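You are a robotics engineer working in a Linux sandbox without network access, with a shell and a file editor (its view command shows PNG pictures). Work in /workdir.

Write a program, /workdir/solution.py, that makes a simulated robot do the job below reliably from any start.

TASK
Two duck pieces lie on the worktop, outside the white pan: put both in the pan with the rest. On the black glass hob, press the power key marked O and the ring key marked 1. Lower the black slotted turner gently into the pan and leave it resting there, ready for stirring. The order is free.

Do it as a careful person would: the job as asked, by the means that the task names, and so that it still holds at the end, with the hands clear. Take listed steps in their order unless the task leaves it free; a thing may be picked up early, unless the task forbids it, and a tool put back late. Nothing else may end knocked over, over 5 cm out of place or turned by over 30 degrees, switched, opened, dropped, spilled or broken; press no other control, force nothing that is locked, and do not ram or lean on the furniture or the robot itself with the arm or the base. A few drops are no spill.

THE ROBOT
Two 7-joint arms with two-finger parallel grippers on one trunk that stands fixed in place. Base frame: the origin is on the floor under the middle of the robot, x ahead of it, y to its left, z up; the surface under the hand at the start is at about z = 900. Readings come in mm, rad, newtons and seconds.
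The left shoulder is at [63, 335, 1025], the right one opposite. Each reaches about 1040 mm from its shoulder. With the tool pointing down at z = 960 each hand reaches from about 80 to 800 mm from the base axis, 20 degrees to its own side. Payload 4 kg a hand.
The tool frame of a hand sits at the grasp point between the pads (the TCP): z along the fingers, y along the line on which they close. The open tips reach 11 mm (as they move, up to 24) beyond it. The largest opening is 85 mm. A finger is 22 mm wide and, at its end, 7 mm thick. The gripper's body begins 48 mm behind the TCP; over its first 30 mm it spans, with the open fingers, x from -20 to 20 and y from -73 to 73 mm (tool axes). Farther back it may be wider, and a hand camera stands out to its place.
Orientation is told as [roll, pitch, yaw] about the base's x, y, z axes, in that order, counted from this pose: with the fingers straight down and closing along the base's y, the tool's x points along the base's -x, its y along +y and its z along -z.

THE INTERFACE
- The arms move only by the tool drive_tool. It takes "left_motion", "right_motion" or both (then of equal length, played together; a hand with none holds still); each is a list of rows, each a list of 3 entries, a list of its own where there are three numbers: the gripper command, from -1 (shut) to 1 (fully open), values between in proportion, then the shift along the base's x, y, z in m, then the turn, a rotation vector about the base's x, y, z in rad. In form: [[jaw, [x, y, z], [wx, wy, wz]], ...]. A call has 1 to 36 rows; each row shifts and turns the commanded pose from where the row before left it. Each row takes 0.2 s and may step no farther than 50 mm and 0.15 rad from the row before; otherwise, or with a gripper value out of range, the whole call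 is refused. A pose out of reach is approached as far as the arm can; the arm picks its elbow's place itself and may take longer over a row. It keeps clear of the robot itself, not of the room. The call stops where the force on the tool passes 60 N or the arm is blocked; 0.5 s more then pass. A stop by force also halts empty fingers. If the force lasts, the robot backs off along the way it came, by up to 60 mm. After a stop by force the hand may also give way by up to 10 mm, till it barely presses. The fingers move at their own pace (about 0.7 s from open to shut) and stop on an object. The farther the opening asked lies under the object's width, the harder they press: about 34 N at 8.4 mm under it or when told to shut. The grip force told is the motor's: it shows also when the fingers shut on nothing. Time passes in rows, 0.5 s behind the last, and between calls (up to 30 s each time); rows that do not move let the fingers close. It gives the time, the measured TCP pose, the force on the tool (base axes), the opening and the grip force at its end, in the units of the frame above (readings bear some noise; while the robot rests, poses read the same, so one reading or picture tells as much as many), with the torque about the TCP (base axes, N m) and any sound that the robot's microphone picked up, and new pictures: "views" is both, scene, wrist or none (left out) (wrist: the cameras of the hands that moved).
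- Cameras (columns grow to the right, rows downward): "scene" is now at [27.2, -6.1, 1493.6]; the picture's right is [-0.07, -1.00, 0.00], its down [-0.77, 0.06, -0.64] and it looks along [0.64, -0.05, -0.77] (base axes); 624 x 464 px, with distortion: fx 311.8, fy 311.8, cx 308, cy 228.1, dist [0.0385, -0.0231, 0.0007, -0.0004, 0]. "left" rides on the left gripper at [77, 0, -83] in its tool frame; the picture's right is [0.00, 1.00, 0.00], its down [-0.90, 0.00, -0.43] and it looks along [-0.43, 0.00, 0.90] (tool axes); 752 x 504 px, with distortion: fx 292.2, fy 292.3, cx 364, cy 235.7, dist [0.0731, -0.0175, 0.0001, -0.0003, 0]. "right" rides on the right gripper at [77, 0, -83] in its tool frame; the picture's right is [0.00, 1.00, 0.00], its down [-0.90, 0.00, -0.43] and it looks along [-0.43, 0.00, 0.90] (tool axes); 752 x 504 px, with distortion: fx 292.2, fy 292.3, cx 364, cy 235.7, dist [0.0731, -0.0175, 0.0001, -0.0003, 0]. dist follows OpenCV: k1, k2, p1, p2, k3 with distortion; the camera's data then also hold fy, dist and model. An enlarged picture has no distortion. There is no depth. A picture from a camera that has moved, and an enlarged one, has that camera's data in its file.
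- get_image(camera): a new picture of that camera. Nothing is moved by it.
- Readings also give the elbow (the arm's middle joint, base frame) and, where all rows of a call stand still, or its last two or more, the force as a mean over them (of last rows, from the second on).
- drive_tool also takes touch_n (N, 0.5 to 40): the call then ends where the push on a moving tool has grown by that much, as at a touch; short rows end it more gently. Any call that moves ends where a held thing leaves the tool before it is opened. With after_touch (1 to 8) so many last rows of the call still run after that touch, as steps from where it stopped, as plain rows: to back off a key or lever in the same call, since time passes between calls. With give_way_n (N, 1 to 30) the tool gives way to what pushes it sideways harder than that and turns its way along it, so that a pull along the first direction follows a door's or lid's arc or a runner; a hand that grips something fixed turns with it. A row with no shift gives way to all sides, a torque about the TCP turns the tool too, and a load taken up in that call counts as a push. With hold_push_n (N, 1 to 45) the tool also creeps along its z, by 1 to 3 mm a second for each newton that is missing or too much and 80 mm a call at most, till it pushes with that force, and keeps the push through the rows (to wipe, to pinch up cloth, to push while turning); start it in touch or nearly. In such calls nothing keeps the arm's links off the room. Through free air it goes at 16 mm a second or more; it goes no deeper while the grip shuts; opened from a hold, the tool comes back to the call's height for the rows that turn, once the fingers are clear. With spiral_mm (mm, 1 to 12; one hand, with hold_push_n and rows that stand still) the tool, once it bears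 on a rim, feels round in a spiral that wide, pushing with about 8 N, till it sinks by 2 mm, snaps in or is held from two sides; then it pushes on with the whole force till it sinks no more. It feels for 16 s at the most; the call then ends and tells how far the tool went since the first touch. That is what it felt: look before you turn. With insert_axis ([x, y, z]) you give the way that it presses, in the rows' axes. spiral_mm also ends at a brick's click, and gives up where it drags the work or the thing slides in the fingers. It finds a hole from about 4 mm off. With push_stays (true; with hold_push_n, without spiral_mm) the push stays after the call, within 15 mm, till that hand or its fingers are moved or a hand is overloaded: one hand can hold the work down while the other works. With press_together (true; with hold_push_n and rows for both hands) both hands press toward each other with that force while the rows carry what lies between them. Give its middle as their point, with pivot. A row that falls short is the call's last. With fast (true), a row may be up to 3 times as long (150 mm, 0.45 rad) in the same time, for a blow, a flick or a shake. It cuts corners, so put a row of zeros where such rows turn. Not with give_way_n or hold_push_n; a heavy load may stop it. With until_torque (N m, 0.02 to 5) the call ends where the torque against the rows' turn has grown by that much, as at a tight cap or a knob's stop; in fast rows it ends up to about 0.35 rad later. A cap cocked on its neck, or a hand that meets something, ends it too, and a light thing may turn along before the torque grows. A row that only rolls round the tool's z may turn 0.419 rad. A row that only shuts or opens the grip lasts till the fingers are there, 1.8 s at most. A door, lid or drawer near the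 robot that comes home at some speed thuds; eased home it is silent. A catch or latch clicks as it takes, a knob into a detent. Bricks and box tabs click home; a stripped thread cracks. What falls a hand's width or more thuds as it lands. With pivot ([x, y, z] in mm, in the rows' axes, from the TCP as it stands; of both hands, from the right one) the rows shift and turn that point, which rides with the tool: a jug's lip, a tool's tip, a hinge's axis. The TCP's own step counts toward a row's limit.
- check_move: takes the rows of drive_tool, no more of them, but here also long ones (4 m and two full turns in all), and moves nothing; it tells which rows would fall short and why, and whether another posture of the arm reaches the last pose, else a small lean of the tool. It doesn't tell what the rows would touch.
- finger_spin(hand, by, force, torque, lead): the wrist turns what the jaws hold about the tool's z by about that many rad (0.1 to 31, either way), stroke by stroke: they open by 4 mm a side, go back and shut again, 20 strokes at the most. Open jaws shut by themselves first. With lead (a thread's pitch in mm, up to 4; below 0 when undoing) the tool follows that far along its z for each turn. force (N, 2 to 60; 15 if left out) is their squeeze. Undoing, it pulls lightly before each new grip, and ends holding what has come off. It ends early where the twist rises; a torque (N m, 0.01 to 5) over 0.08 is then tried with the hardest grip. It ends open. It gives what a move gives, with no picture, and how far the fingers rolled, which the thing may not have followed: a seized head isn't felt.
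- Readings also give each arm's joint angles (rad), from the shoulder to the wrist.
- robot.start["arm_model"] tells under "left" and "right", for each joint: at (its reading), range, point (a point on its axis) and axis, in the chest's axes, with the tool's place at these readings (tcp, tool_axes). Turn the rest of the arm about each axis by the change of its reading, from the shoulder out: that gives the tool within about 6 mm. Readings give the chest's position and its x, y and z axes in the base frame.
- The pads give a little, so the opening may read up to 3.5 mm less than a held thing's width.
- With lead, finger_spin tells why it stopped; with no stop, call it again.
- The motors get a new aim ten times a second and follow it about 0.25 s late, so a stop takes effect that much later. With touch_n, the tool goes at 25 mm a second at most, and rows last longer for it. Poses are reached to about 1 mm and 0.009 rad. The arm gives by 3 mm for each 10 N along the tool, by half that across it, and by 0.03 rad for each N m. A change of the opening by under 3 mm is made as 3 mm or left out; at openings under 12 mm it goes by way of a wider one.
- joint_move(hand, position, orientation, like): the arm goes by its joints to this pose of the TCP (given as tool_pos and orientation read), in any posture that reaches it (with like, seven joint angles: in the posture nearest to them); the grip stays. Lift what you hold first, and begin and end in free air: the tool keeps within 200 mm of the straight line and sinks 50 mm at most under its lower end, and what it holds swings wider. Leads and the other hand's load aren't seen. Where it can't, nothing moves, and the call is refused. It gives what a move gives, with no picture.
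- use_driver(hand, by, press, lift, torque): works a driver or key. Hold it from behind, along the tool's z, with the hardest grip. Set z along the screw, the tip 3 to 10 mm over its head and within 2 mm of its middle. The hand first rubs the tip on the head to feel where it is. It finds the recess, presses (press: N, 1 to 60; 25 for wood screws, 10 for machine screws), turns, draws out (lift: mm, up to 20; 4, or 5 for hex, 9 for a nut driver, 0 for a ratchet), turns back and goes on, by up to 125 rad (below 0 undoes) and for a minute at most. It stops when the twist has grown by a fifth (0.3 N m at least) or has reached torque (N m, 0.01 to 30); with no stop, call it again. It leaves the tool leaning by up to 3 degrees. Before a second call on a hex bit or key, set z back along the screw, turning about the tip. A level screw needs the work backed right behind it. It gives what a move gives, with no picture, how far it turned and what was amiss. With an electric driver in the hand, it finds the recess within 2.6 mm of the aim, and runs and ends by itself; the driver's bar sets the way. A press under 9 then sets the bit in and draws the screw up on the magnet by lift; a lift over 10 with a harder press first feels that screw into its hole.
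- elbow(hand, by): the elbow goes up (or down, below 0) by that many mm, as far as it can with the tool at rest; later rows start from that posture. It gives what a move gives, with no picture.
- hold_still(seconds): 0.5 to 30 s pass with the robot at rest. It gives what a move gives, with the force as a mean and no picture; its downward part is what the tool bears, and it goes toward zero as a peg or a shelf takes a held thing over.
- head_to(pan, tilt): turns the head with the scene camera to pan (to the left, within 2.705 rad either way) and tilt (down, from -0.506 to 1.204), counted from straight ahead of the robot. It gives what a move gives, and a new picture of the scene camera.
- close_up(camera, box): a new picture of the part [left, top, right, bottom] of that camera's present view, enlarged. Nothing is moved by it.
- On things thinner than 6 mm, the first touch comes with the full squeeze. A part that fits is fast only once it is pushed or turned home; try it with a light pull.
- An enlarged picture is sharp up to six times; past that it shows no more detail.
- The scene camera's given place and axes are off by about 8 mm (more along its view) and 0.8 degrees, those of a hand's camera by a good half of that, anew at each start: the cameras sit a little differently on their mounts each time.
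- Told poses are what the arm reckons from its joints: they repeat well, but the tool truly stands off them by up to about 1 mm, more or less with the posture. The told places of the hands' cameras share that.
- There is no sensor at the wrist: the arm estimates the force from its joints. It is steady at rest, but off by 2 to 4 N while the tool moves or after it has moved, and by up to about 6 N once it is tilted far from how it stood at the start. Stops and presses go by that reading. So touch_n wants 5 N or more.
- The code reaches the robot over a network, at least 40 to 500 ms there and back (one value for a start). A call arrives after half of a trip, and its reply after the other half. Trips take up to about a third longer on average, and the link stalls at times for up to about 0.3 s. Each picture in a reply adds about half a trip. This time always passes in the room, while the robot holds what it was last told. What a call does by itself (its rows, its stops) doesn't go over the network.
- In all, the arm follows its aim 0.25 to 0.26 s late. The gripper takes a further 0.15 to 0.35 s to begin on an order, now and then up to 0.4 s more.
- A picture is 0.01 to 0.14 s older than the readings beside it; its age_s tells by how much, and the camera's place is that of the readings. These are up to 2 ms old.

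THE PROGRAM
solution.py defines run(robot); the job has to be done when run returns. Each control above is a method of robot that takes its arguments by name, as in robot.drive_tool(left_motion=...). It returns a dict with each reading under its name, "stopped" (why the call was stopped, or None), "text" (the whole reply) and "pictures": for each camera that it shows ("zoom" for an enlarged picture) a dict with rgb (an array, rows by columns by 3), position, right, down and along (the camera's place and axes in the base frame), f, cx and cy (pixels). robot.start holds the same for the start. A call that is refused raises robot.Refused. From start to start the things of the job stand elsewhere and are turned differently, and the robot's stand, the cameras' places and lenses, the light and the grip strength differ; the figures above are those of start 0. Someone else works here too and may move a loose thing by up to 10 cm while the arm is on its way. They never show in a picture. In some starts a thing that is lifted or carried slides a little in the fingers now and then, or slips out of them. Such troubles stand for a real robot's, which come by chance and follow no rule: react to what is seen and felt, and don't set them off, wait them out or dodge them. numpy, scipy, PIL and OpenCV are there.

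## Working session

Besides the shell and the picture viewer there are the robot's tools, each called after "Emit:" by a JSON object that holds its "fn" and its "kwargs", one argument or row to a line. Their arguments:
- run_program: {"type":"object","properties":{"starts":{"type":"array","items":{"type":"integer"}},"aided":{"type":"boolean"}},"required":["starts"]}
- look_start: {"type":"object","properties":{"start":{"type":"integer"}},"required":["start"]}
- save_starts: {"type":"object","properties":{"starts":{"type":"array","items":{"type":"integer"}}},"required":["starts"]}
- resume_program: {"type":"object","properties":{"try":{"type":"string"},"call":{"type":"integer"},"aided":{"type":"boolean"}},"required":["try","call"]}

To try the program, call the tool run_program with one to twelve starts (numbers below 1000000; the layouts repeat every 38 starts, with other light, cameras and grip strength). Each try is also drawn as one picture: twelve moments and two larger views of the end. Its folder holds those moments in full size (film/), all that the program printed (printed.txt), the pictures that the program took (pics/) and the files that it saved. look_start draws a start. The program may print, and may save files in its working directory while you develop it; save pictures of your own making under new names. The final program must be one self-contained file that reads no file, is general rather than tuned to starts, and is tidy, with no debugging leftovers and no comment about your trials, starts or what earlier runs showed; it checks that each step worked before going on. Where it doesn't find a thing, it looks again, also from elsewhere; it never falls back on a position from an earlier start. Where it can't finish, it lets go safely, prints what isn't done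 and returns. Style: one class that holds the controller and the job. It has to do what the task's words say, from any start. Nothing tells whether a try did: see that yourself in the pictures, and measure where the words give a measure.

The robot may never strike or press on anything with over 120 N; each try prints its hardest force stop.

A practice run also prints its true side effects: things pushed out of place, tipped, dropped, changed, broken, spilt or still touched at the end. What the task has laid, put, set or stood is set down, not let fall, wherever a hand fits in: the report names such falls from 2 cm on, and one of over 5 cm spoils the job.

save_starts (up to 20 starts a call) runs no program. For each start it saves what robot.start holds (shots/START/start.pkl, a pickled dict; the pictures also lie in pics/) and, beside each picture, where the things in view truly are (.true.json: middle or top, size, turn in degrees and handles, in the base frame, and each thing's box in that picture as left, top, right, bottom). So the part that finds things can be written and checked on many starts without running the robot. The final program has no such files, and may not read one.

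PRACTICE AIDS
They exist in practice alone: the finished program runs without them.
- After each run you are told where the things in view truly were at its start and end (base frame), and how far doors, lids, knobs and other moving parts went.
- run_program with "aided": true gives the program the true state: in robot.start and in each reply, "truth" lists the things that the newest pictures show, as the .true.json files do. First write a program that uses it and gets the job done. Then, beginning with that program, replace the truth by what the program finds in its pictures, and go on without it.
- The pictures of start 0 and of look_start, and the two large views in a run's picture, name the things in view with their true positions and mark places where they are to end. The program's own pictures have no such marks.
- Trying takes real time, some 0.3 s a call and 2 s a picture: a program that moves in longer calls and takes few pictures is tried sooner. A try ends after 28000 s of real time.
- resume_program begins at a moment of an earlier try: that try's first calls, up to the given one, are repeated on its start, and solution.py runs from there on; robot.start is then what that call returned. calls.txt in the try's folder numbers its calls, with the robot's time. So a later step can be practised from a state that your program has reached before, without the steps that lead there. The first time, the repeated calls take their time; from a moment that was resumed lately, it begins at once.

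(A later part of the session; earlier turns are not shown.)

View /workdir/dev/v.png

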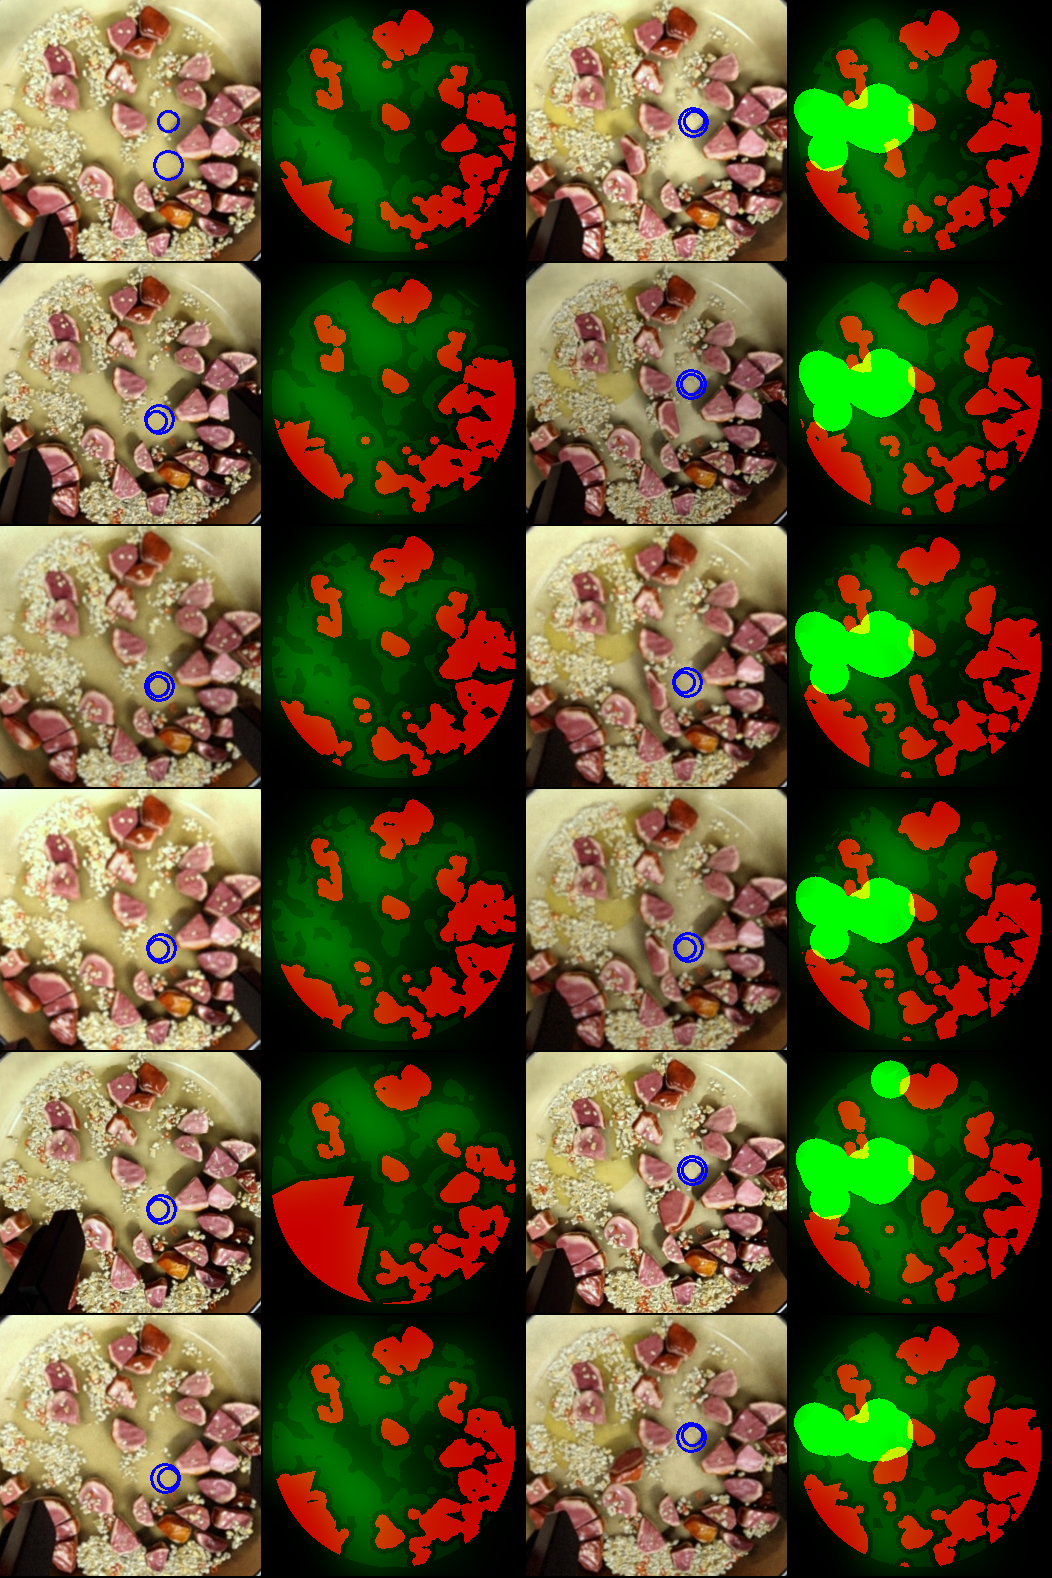

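```bash
cd /workdir; wc -l dev/main.py dev/debug.py; cat dev/debug.py; sed -n 1,420p dev/main.py
```

```text
  875 dev/main.py
   56 dev/debug.py
  931 total


# ---- debug wrapper (development only)
import pickle as _pk, time as _tm, functools as _ft, traceback as _tb
_log=[]; _shots=[]
def _L(*a): _log.append(' '.join(str(x) for x in a))
def _r(v):
    if isinstance(v,dict): return 'shot%s'%v.get('id','')
    if isinstance(v,np.ndarray):
        if v.shape==(3,3):
            h,r,p=Rotation.from_matrix(v@CAMERA_AHEAD).as_euler('ZXY',degrees=True); return 'R(%.0f,%.0f,%.0f)'%(h,-p,r)
        return '['+','.join('%.0f'%x for x in v)+']' if v.ndim==1 and v.size<4 else '~'
    if isinstance(v,(list,tuple)): return '('+' '.join(_r(x) for x in v)+')'
    if isinstance(v,(float,np.floating)): return '%.2f'%v
    return str(v)
def _wrap(name):
    f=getattr(Cook,name)
    def g(self,*a,**k):
        t=_tm.process_time()
        r=f(self,*a,**k)
        _L('  ',name,_r([x for x in a if isinstance(x,(str,dict))]),'->',_r(r),'cpu%.1f'%(_tm.process_time()-t)); return r
    setattr(Cook,name,g)
for _n in ['find_pan','find_bowl','find_panel','find_turner','find_ducks','plan_duck_grip','plan_duck_spot','plan_turner_grip','plan_turner_rest','turner_rests_in_pan','map_meat']: _wrap(_n)
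_hs=Cook.hob_state
def _hob(d):
    r=_hs(d); _L('   hob',[int(x.sum()) for x in d],[round(float(cv2.matchTemplate(np.pad(d[0],8),i,cv2.TM_CCORR_NORMED).max()),2) for i in d[1:]],r); return r
Cook.hob_state=staticmethod(_hob)
_pic=Cook.picture
def _picture(self,camera,*a):
    s=_pic(self,camera,*a); s['id']=len(_shots)
    _shots.append(dict(s,rgb=cv2.imencode('.jpg',np.clip(s['rgb']*self.white[camera]+.5,0,255).astype(np.uint8),[1,97])[1],white=self.white[camera],camera=camera,truth=self.readings.get('truth'),pan=self.pan,bowl=self.bowl,panel=self.panel,caller=_tb.extract_stack()[-3].name+'/'+_tb.extract_stack()[-2].name))
    return s
Cook.picture=_picture
class _Rob:
    def __init__(s,r): s.r=r; s.start=r.start; s.Refused=r.Refused; s.n=0
    def __getattr__(s,name):
        f=getattr(s.r,name)
        def g(**k):
            o=f(**k); s.n+=1
            if name=='drive_tool':
                h='left' if 'left_motion' in k else 'right'
                who=[x.name for x in _tb.extract_stack()[:-1] if x.name not in ('drive','g')][-2:]
                _L(s.n,'%.0fs'%o['time'],h[0],'/'.join(who),len(k[h+'_motion']),o[h+'_tool_pos'],'F',o[h+'_ft_force'],'w',o[h+'_grip_width'],'g',o[h+'_gripper_force'],'q',np.round(o[h+'_joint angles'],1).tolist(),(o['stopped'] or '')[:150],[l for l in o['text'].split('\n') if 'sound' in l or 'heard' in l] or '')
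            for t in o.get('truth',[]):
                if t['name']=='slotted turner' or (t['name']=='duck piece' and t['size'] in ([36,30,29],[31,39,25])):
                    key=t['name']+str(t['size']); v=(t['centre'],t['yaw'],t['tilt'],t['foot_top_z'])
                    if s.__dict__.get(key)!=v: s.__dict__[key]=v; _L('      TRUE',t['name'][:7],t['size'][0],*v)
            return o
        return g
_print=print
def print(*a): _L('PRINT',*a); _print(*a)
def run(robot):
    try: Cook(_Rob(robot)).run()
    except Exception: _L(_tb.format_exc()); raise
    finally:
        open('log.txt','w').write('\n'.join(_log)+'\n'); _pk.dump(_shots,open('shots.pkl','wb'))
"""Put two duck pieces in the pan, switch on ring 1 of the hob and rest the turner in the pan.

Lengths are in mm, angles in rad, places in the robot's base frame. A pose is a pair of a place
and a rotation matrix. The head camera finds things; a hand camera finds them again from close by
just before the hand acts.
"""
from itertools import product

import cv2
import numpy as np
from scipy import ndimage
from scipy.spatial.transform import Rotation

DEG = np.pi / 180
UP = np.array([0.0, 0.0, 1.0])

# The robot.
SIDE = {"left": 1, "right": -1}
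FULL_OPENING = 85.0
JAW_STEP = 3.1                          # the least change of the opening that the gripper makes
LIGHT_GRIP = 4.0                        # N
WRIST_TO_TCP = 310.0
WRIST_RANGE = (275.0, 714.0)            # usable distances from the shoulder to the wrist
TIP_REACH = 23.5                        # of the nearly shut fingertips beyond the TCP
CAMERA_AHEAD = np.diag([1.0, -1.0, -1.0])   # fingers down, hand camera on the side of +x

HEAD_VIEWS = ((0.0, 0.85), (0.3, 0.75), (-0.3, 0.95))     # pan, tilt
AHEAD = np.array([620.0, 0.0, 913.0])   # the middle of what the arms reach on the worktop

# Heights in the kitchen.
WORKTOP = 900.0
GLASS = WORKTOP + 5
PAN_FLOOR = GLASS + 5
PAN_RIM = GLASS + 58
BOWL_RIM = WORKTOP + 100
HOVER = WORKTOP + 140                   # a TCP this high carries things over both rims

# Shapes of the things.
PAN_RADIUS = 151.0
PAN_OVER_HANDLES = 188.0
PAN_CELLS = np.moveaxis(np.mgrid[-160:161, -160:161], 0, -1)    # a grid round the pan's middle
BOWL_RADIUS = 105.0
DUCK_HEIGHT = 27.0
KEY_RADIUS = 9.3
KEYS = {"O": 130.0, "-": 85.0, "+": 45.0, "1": -20.0, "2": -75.0, "3": -130.0}   # along the row
DIGIT_BESIDE_KEY = -21.0
TURNER_ALONG = np.array([-168, -150, -100, -70, -45, -10, 25, 45, 56, 75, 100, 130, 160])
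TURNER_HALF_WIDTH = np.array([6, 10, 10.5, 9.5, 8, 6.5, 7, 11, 14.5, 19, 23, 28, 29])
TURNER_UNDERSIDE = np.array([2, 0, 2, 5, 9, 12, 7, 3, 1, 0, 7, 17, 27])
TURNER_ON_RIM = np.array([-98.0, 0.0, 2.0])     # the point of the handle that is laid on the rim
TURNER_OPENING = 48.0
BLADE_FIRST = 4 * DEG                   # held this much steeper than it will lie, the blade lands first


class Trouble(Exception):
    """A step didn't go as planned; the job looks again and retries."""


class Cook:
    """The controller and the job."""

    def __init__(self, robot):
        self.robot = robot
        self.readings = dict(robot.start)
        self.opening = dict.fromkeys(SIDE, FULL_OPENING)
        self.taken_at = dict.fromkeys(SIDE)     # while a hand holds something: the pose where it took it
        chest = np.array(robot.start["chest position"])
        self.shoulder = {hand: chest + robot.start["arm_model"][hand]["point"][1] for hand in SIDE}
        self.white = {name: self.white_of(shot) for name, shot in robot.start["pictures"].items()}
        self.whole = {}                 # each camera's latest whole picture
        self.main = self.helper = None  # the hand on the side of the pan, and the other one
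        self.pan = self.bowl = self.panel = None
        self.meat = self.loose = None   # maps over PAN_CELLS: the meat, and nearness to grains and oil

    # ------------------------------------------------------------------ geometry

    @staticmethod
    def unit(heading):
        return np.array([np.cos(heading), np.sin(heading), 0.0])

    @staticmethod
    def wrap(angle, near=0.0):
        return near + (angle - near + np.pi) % (2 * np.pi) - np.pi

    @staticmethod
    def attitude(heading, tilt=0.0, roll=0.0):
        """Fingers down, tipped by tilt toward heading; the hand camera is on that side."""
        return Rotation.from_euler("ZXY", [heading, roll, -tilt]).as_matrix() @ CAMERA_AHEAD

    @staticmethod
    def frame(place, heading, pitch=0.0):
        """A thing's own frame: x toward heading, dipping by pitch."""
        return place, Rotation.from_euler("ZY", [heading, pitch]).as_matrix()

    @staticmethod
    def relative(pose, frame):
        return frame[1].T @ (pose[0] - frame[0]), frame[1].T @ pose[1]

    @staticmethod
    def absolute(pose, frame):
        return frame[0] + frame[1] @ pose[0], frame[1] @ pose[1]

    def angles(self, rotation, near):
        heading, roll, pitch = Rotation.from_matrix(rotation @ CAMERA_AHEAD).as_euler("ZXY")
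        return np.array([self.wrap(heading, near), -pitch, roll])

    def bearing(self, hand, place):
        x, y = place[:2] - self.shoulder[hand][:2]
        return np.arctan2(y, x)

    def reaches(self, hand, place, rotation):
        """Whether the elbow and the wrist joints have room to spare in this pose."""
        wrist = place - WRIST_TO_TCP * rotation[:, 2]
        distance = np.linalg.norm(wrist - self.shoulder[hand])
        bearing = self.bearing(hand, wrist)
        twist = self.angles(rotation, bearing)[0] - bearing
        return WRIST_RANGE[0] < distance < WRIST_RANGE[1] and abs(twist) < 140 * DEG and wrist[0] > 170

    def within_reach(self, hand, place, least_tilt=0):
        """The most upright pose at a place, or as near to it as the hand gets."""
        heading = self.bearing(hand, place)
        for short, tilt in product(range(0, 400, 20), range(least_tilt, 46, 5)):
            pose = place - short * self.unit(heading), self.attitude(heading, tilt * DEG)
            if self.reaches(hand, *pose):
                return pose
        return place, self.attitude(heading)

    def clearance(self, place, rotation, opening):
        """The gap that the gripper leaves to the pan and to the mixing bowl."""
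        half = opening / 2
        sections = [(11, half + 7, 20), (13, half + 16, -10), (14, half + 32, -28),
                    (16, half / 2 + 50, -52), (18, half / 4 + 63, -73), (37, 37, -110)]
        hull = [(a * x, b * y, z) for x, y, z in sections for a in (-1, 0, 1) for b in (-1, 1)]
        hull += list(product((55, 100), (-22, 22), (-62,)))
        points = place + np.array(hull) @ rotation.T
        gap = np.inf
        for centre, radius, top in ((self.pan, PAN_OVER_HANDLES, PAN_RIM), (self.bowl, BOWL_RADIUS, BOWL_RIM)):
            if centre is not None:
                beside = np.linalg.norm(points[:, :2] - centre[:2], axis=1) - radius
                gap = min(gap, np.maximum(beside, points[:, 2] - top).min())
        return gap

    # ------------------------------------------------------------------ motion

    def pose(self, hand):
        turn = Rotation.from_euler("xyz", self.readings[hand + "_orientation"]).as_matrix()
        return np.array(self.readings[hand + "_tool_pos"]), turn @ np.diag([-1.0, 1.0, -1.0])

    def note(self, reply):
        self.readings.update(reply)
        return reply

    def row(self, hand, shift=(0, 0, 0), turn=(0, 0, 0)):
        jaw = 2 * self.opening[hand] / FULL_OPENING - 1
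        return [float(jaw), [float(v) / 1000 for v in shift], [float(v) for v in turn]]

    def drive(self, hand, rows, **options):
        """Play the rows and tell why they were stopped, if they were."""
        stopped = self.note(self.robot.drive_tool(**{hand + "_motion": rows}, **options))["stopped"]
        empty = self.readings[hand + "_grip_width"] < 4 or self.readings[hand + "_gripper_force"] < 1
        if self.taken_at[hand] and (empty or "left the" in (stopped or "")):
            self.taken_at[hand] = None
            raise Trouble("it slipped out of the fingers")
        return stopped

    def move(self, hand, place, rotation=None, step=40.0):
        """Go straight to a pose, easing in and out, the wrist turning the way that it has room."""
        for _ in range(3):
            here, now = self.pose(hand)
            rotation = now if rotation is None else rotation
            joints = self.readings[hand + "_joint angles"]
            first = self.angles(now, -SIDE[hand] * (joints[0] - joints[2] + joints[6]))
            last = self.angles(rotation, self.bearing(hand, place - WRIST_TO_TCP * rotation[:, 2]))
            length = max(np.linalg.norm(place - here) / step, np.linalg.norm(last - first) / 0.125)
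            count = int(np.ceil(length)) + 2
            pace = np.minimum(np.minimum(np.arange(1, count + 1), np.arange(count, 0, -1)), 2)
            shares = np.r_[0, np.cumsum(pace)] / pace.sum()
            turns = [self.attitude(*(first + share * (last - first))) for share in shares]
            rows = [self.row(hand, (place - here) * (shares[i + 1] - shares[i]),
                             Rotation.from_matrix(turns[i + 1] @ turns[i].T).as_rotvec())
                    for i in range(count)]
            stopped = self.drive(hand, rows[:36])
            here, now = self.pose(hand)
            if np.linalg.norm(place - here) < 4 and Rotation.from_matrix(rotation @ now.T).magnitude() < 0.04:
                return
            if stopped and "force" in stopped:
                break
        raise Trouble(f"the {hand} hand didn't get where it should ({stopped})")

    def rise(self, hand, height):
        place = self.pose(hand)[0]
        if place[2] < height - 5:
            self.move(hand, np.r_[place[:2], height], step=25)

    def lower(self, hand, height):
        """Sink slowly to a height or to a touch, and tell whether it touched.

        The force is only an estimate, so a touch counts when it is felt twice at the same height.
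        """
        felt_at = np.inf
        for _ in range(8):
            drop = self.pose(hand)[0][2] - height
            count = int(np.ceil(drop / 1.6))
            if count < 1:
                break
            touched = self.drive(hand, [self.row(hand, -UP * drop / count)] * min(count, 36), touch_n=5.5)
            if touched and felt_at - self.pose(hand)[0][2] < 2:
                return True
            if touched:
                felt_at = self.pose(hand)[0][2]
            elif count <= 36:
                break
        return False

    def set_opening(self, hand, opening):
        self.opening[hand] = opening
        self.drive(hand, [self.row(hand)])

    def grasp(self, hand, widths, soft=False):
        """Shut the fingers, on a soft thing only till they hold it lightly; check its width."""
        if soft:
            while self.readings[hand + "_gripper_force"] < LIGHT_GRIP and self.opening[hand] > widths[0]:
                self.set_opening(hand, self.opening[hand] - JAW_STEP)
        else:
            self.set_opening(hand, 0.0)
        width = self.readings[hand + "_grip_width"]
        if not widths[0] < width < widths[1] or self.readings[hand + "_gripper_force"] < LIGHT_GRIP:
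            raise Trouble(f"the fingers shut at {width:.0f} mm")
        self.taken_at[hand] = self.pose(hand)
        return width

    def release(self, hand, margin):
        self.taken_at[hand] = None
        self.set_opening(hand, min(self.readings[hand + "_grip_width"] + margin, FULL_OPENING))

    def park(self, hand):
        """Take the open hand up and to its own side, out of the head camera's view."""
        place = np.array([450.0, SIDE[hand] * 560.0, 1160.0])
        here = self.pose(hand)[0]
        if np.linalg.norm(place - here) < 20:
            return
        self.rise(hand, HOVER)
        self.opening[hand] = FULL_OPENING
        between = np.array([480.0, 0.7 * here[1] + 0.3 * place[1], 1130.0])
        self.move(hand, *self.within_reach(hand, between))
        self.move(hand, place, self.attitude(0.0))

    def set_down(self, hand, place, rotation):
        """Carry what the hand holds to a pose on the worktop, and let go there."""
        self.rise(hand, HOVER)
        self.move(hand, np.r_[place[:2], HOVER], rotation, step=25)
        self.move(hand, place + 25 * UP, step=15)
        self.lower(hand, place[2] - 1)
        self.release(hand, 20)

    def let_go_safely(self):
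        """Put back what a hand still holds, free the fingers and withdraw both hands."""
        for hand in SIDE:
            try:
                if self.taken_at[hand]:
                    self.set_down(hand, *self.taken_at[hand])
            except Trouble as trouble:
                print("While putting back:", trouble)
            try:
                if self.taken_at[hand]:
                    self.lower(hand, WORKTOP + TIP_REACH)
                if self.readings[hand + "_gripper_force"] > 1:
                    self.release(hand, 18)
                self.park(hand)
            except Trouble as trouble:
                print("While withdrawing:", trouble)

    # ------------------------------------------------------------------ pictures

    @staticmethod
    def white_of(shot):
        """A camera's colour cast, from the bright worktop that fills much of its picture."""
        pixels = shot["rgb"].reshape(-1, 3).astype(np.float32)
        pixels = pixels[pixels.max(axis=1) < 252]
        level = pixels.min(axis=1)
        colour = np.median(pixels[level >= np.percentile(level, 65)], axis=0)
        return colour / colour.mean()

    @staticmethod
    def project(shot, points):
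        rays = points - shot["position"]
        depth = np.maximum(rays @ shot["along"], 1.0)
        x, y = rays @ shot["right"] / depth, rays @ shot["down"] / depth
        k1, k2 = shot.get("dist", (0, 0))[:2]
        square = np.minimum(x * x + y * y, 3.0)
        gain = shot["f"] * (1 + k1 * square + k2 * square ** 2)
        return gain * x + shot["cx"], gain * y + shot["cy"]

    def picture(self, camera, around=None, half=None):
        """A new picture; with around and half, enlarged to that patch of the worktop."""
        if around is None:
            shot = self.whole[camera] = self.note(self.robot.get_image(camera=camera))["pictures"][camera]
        else:
            corners = around + np.array(list(product((-1, 1), (-1, 1), (0,)))) * (*half, 0)
            columns, rows = self.project(self.whole[camera], corners)
            height, width = self.whole[camera]["rgb"].shape[:2]
            box = [max(columns.min(), 0), max(rows.min(), 0), min(columns.max(), width), min(rows.max(), height)]
            shot = self.note(self.robot.close_up(camera=camera, box=[int(v) for v in box]))["pictures"]["zoom"]
        shot = dict(shot, rgb=shot["rgb"] / self.white[camera])
        if camera in SIDE:
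            shot["gripper"] = (*self.pose(camera), self.readings[camera + "_grip_width"], bool(self.taken_at[camera]))
        return shot

    def top_view(self, shot, centre, half, cell, relief=None):
        """The picture laid on the level of centre, or on heights relief(places): colours, what is seen, places."""
        steps = [np.arange(-int(h / cell), int(h / cell) + 1) * cell for h in half]
        places = centre + np.stack(np.meshgrid(*steps, [0.0], indexing="ij"), axis=-1)[:, :, 0]
        if relief:
            places[..., 2] = relief(places)
        columns, rows = self.project(shot, places)
        rgb = shot["rgb"].astype(np.float32)
        seen = (columns > 1) & (rows > 1) & (columns < rgb.shape[1] - 2) & (rows < rgb.shape[0] - 2)
        if "gripper" in shot:
            place, rotation, opening, holding = shot["gripper"]
            eye, rays = (shot["position"] - place) @ rotation, (places - shot["position"]) @ rotation
            tips = TIP_REACH + (14 if holding else 6) - 12.5 * (opening / FULL_OPENING) ** 2.5
            gap = -10 if holding else opening / 2 - 6
            for x in (-14, 0, 26 if holding else 16):
                hit = eye + rays * ((x - eye[0]) / np.minimum(rays[..., :1], -1e-6))
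                aside, ahead = np.abs(hit[..., 1]), hit[..., 2]
                inner = gap - 0.8 * np.maximum(-22 - ahead, 0)
                outer = opening / 2 + 18 + 0.9 * (tips - ahead)
                seen &= ~((ahead < tips) & (aside > inner) & (aside < outer)) & (ahead > -44)
        view = cv2.remap(rgb, columns.astype(np.float32), rows.astype(np.float32), cv2.INTER_LINEAR,
                         borderMode=cv2.BORDER_REPLICATE)
        return view, seen, places

    @staticmethod
    def disc(diameter, cell):
        size = 2 * max(int(diameter / cell / 2), 1) + 1
        return cv2.getStructuringElement(cv2.MORPH_ELLIPSE, (size, size))

    @staticmethod
    def redness(view):
        return (view[..., 0] - view[..., 1]) / (view[..., 0] + view[..., 1] + 25)

    def match(self, evidence, seen, places, shape, size, headings=(0.0,), scales=(1.0,)):
        """Where a shape fits best: (score, place, heading).

        shape(along, across) gives the cells where evidence should be 1 and those where it should
        be 0. The score is the difference of their means; unseen cells don't count.
        """
        cell = places[1, 0, 0] - places[0, 0, 0]
        steps = np.arange(-int(size / cell), int(size / cell) + 1) * cell
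        x, y = np.meshgrid(steps, steps, indexing="ij")
        seen = seen.astype(np.float32)
        evidence = (evidence.astype(np.float32) - 0.5) * seen
        best = (-np.inf, None, None)
        for heading, scale in product(headings, scales):
            cos, sin = np.cos(heading) / scale, np.sin(heading) / scale
            on, off = shape(x * cos + y * sin, y * cos - x * sin)
            kernel = (on / on.sum() - off / off.sum()).astype(np.float32)
            fit = cv2.filter2D(evidence, -1, kernel, borderType=cv2.BORDER_CONSTANT)
            share = cv2.filter2D(seen, -1, np.abs(kernel) / 2, borderType=cv2.BORDER_CONSTANT)
            fit /= np.sqrt(np.maximum(share, 0.4))
            peak = np.unravel_index(fit.argmax(), fit.shape)
            if fit[peak] > best[0]:
                best = (float(fit[peak]), places[peak], heading)
        return best

    # ------------------------------------------------------------------ finding things

    def find_pan(self, shot, near, half, cell):
        """The pan is bright inside its thin black rim."""
        view, seen, places = self.top_view(shot, np.r_[near[:2], PAN_RIM], half, cell)
        grey = view[..., :2].mean(axis=2)
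        bright = grey / (cv2.dilate(grey, self.disc(20, cell)) + 20)

        def rim(along, across):
            out = np.hypot(along, across) - PAN_RADIUS
            return (out > -7 - 2 * cell) & (out < -3 - cell / 2), np.abs(out) < 1 + cell / 2

        return self.match(bright, seen, places, rim, 165, scales=np.arange(0.97, 1.031, 0.01))

    def find_bowl(self, shot, near, half, cell):
        """The steel bowl shows as a circle of edges with plain worktop round it."""
        view, seen, places = self.top_view(shot, np.r_[near[:2], BOWL_RIM], half, cell)
        edges = ndimage.gaussian_gradient_magnitude(np.log(view[..., 1] + 20), 0.8)

        def rim(along, across):
            out = np.hypot(along, across) - BOWL_RADIUS
            return np.abs(out + 1) < 1.5 + cell / 2, (out > 3 + 2 * cell) & (out < 12 + 3 * cell)

        return self.match(np.minimum(edges / 0.1, 1), seen, places, rim, 135, scales=np.arange(0.96, 1.041, 0.02))

    def find_panel(self, shot, near, half, cell, headings):
        """The row of white rings on the black glass."""
        view, seen, places = self.top_view(shot, np.r_[near[:2], GLASS + 1], half, cell)
        grey = view.min(axis=2)
        ground = cv2.morphologyEx(grey, cv2.MORPH_OPEN, self.disc(26, cell))
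        marks = np.clip((grey - ground) / (3 * ground + 70), 0, 1)

        def rings(along, across):
            out = np.min([np.hypot(along, across - key) for key in KEYS.values()], axis=0) - KEY_RADIUS
            on = np.abs(out + 0.4 * cell - 0.5) < 0.4 + 0.6 * cell
            return on, (out > 1.5 + cell) & (out < 6 + 2 * cell) & (along > -9)

        return self.match(marks, seen, places, rings, 155, headings, scales=(0.98, 1.0, 1.02))

    def find_turner(self, shot, near, half, cell, headings, relief=None):
        """The turner's outline, dark on a lighter ground."""
        view, seen, places = self.top_view(shot, near, half, cell, relief)
        grey = view.max(axis=2) * seen
        ground = cv2.morphologyEx(grey, cv2.MORPH_CLOSE, self.disc(90, cell))
        dark = np.clip((0.75 - (grey + 12) / (ground + 12)) / 0.4, 0, 1)

        def outline(along, across):
            width = np.interp(along, TURNER_ALONG, TURNER_HALF_WIDTH)
            out = np.maximum(np.abs(across) - width, np.abs(along + 3) - 163)
            return (out < 0) / (width + 10), (out > cell / 2) & (out < 12 + cell)

        return self.match(dark, seen, places, outline, 185, headings)

    def find_ducks(self, shot, near, half, cell):
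        """Middles and outlines of the meat-red lumps outside the pan and the bowl, the nearest first."""
```

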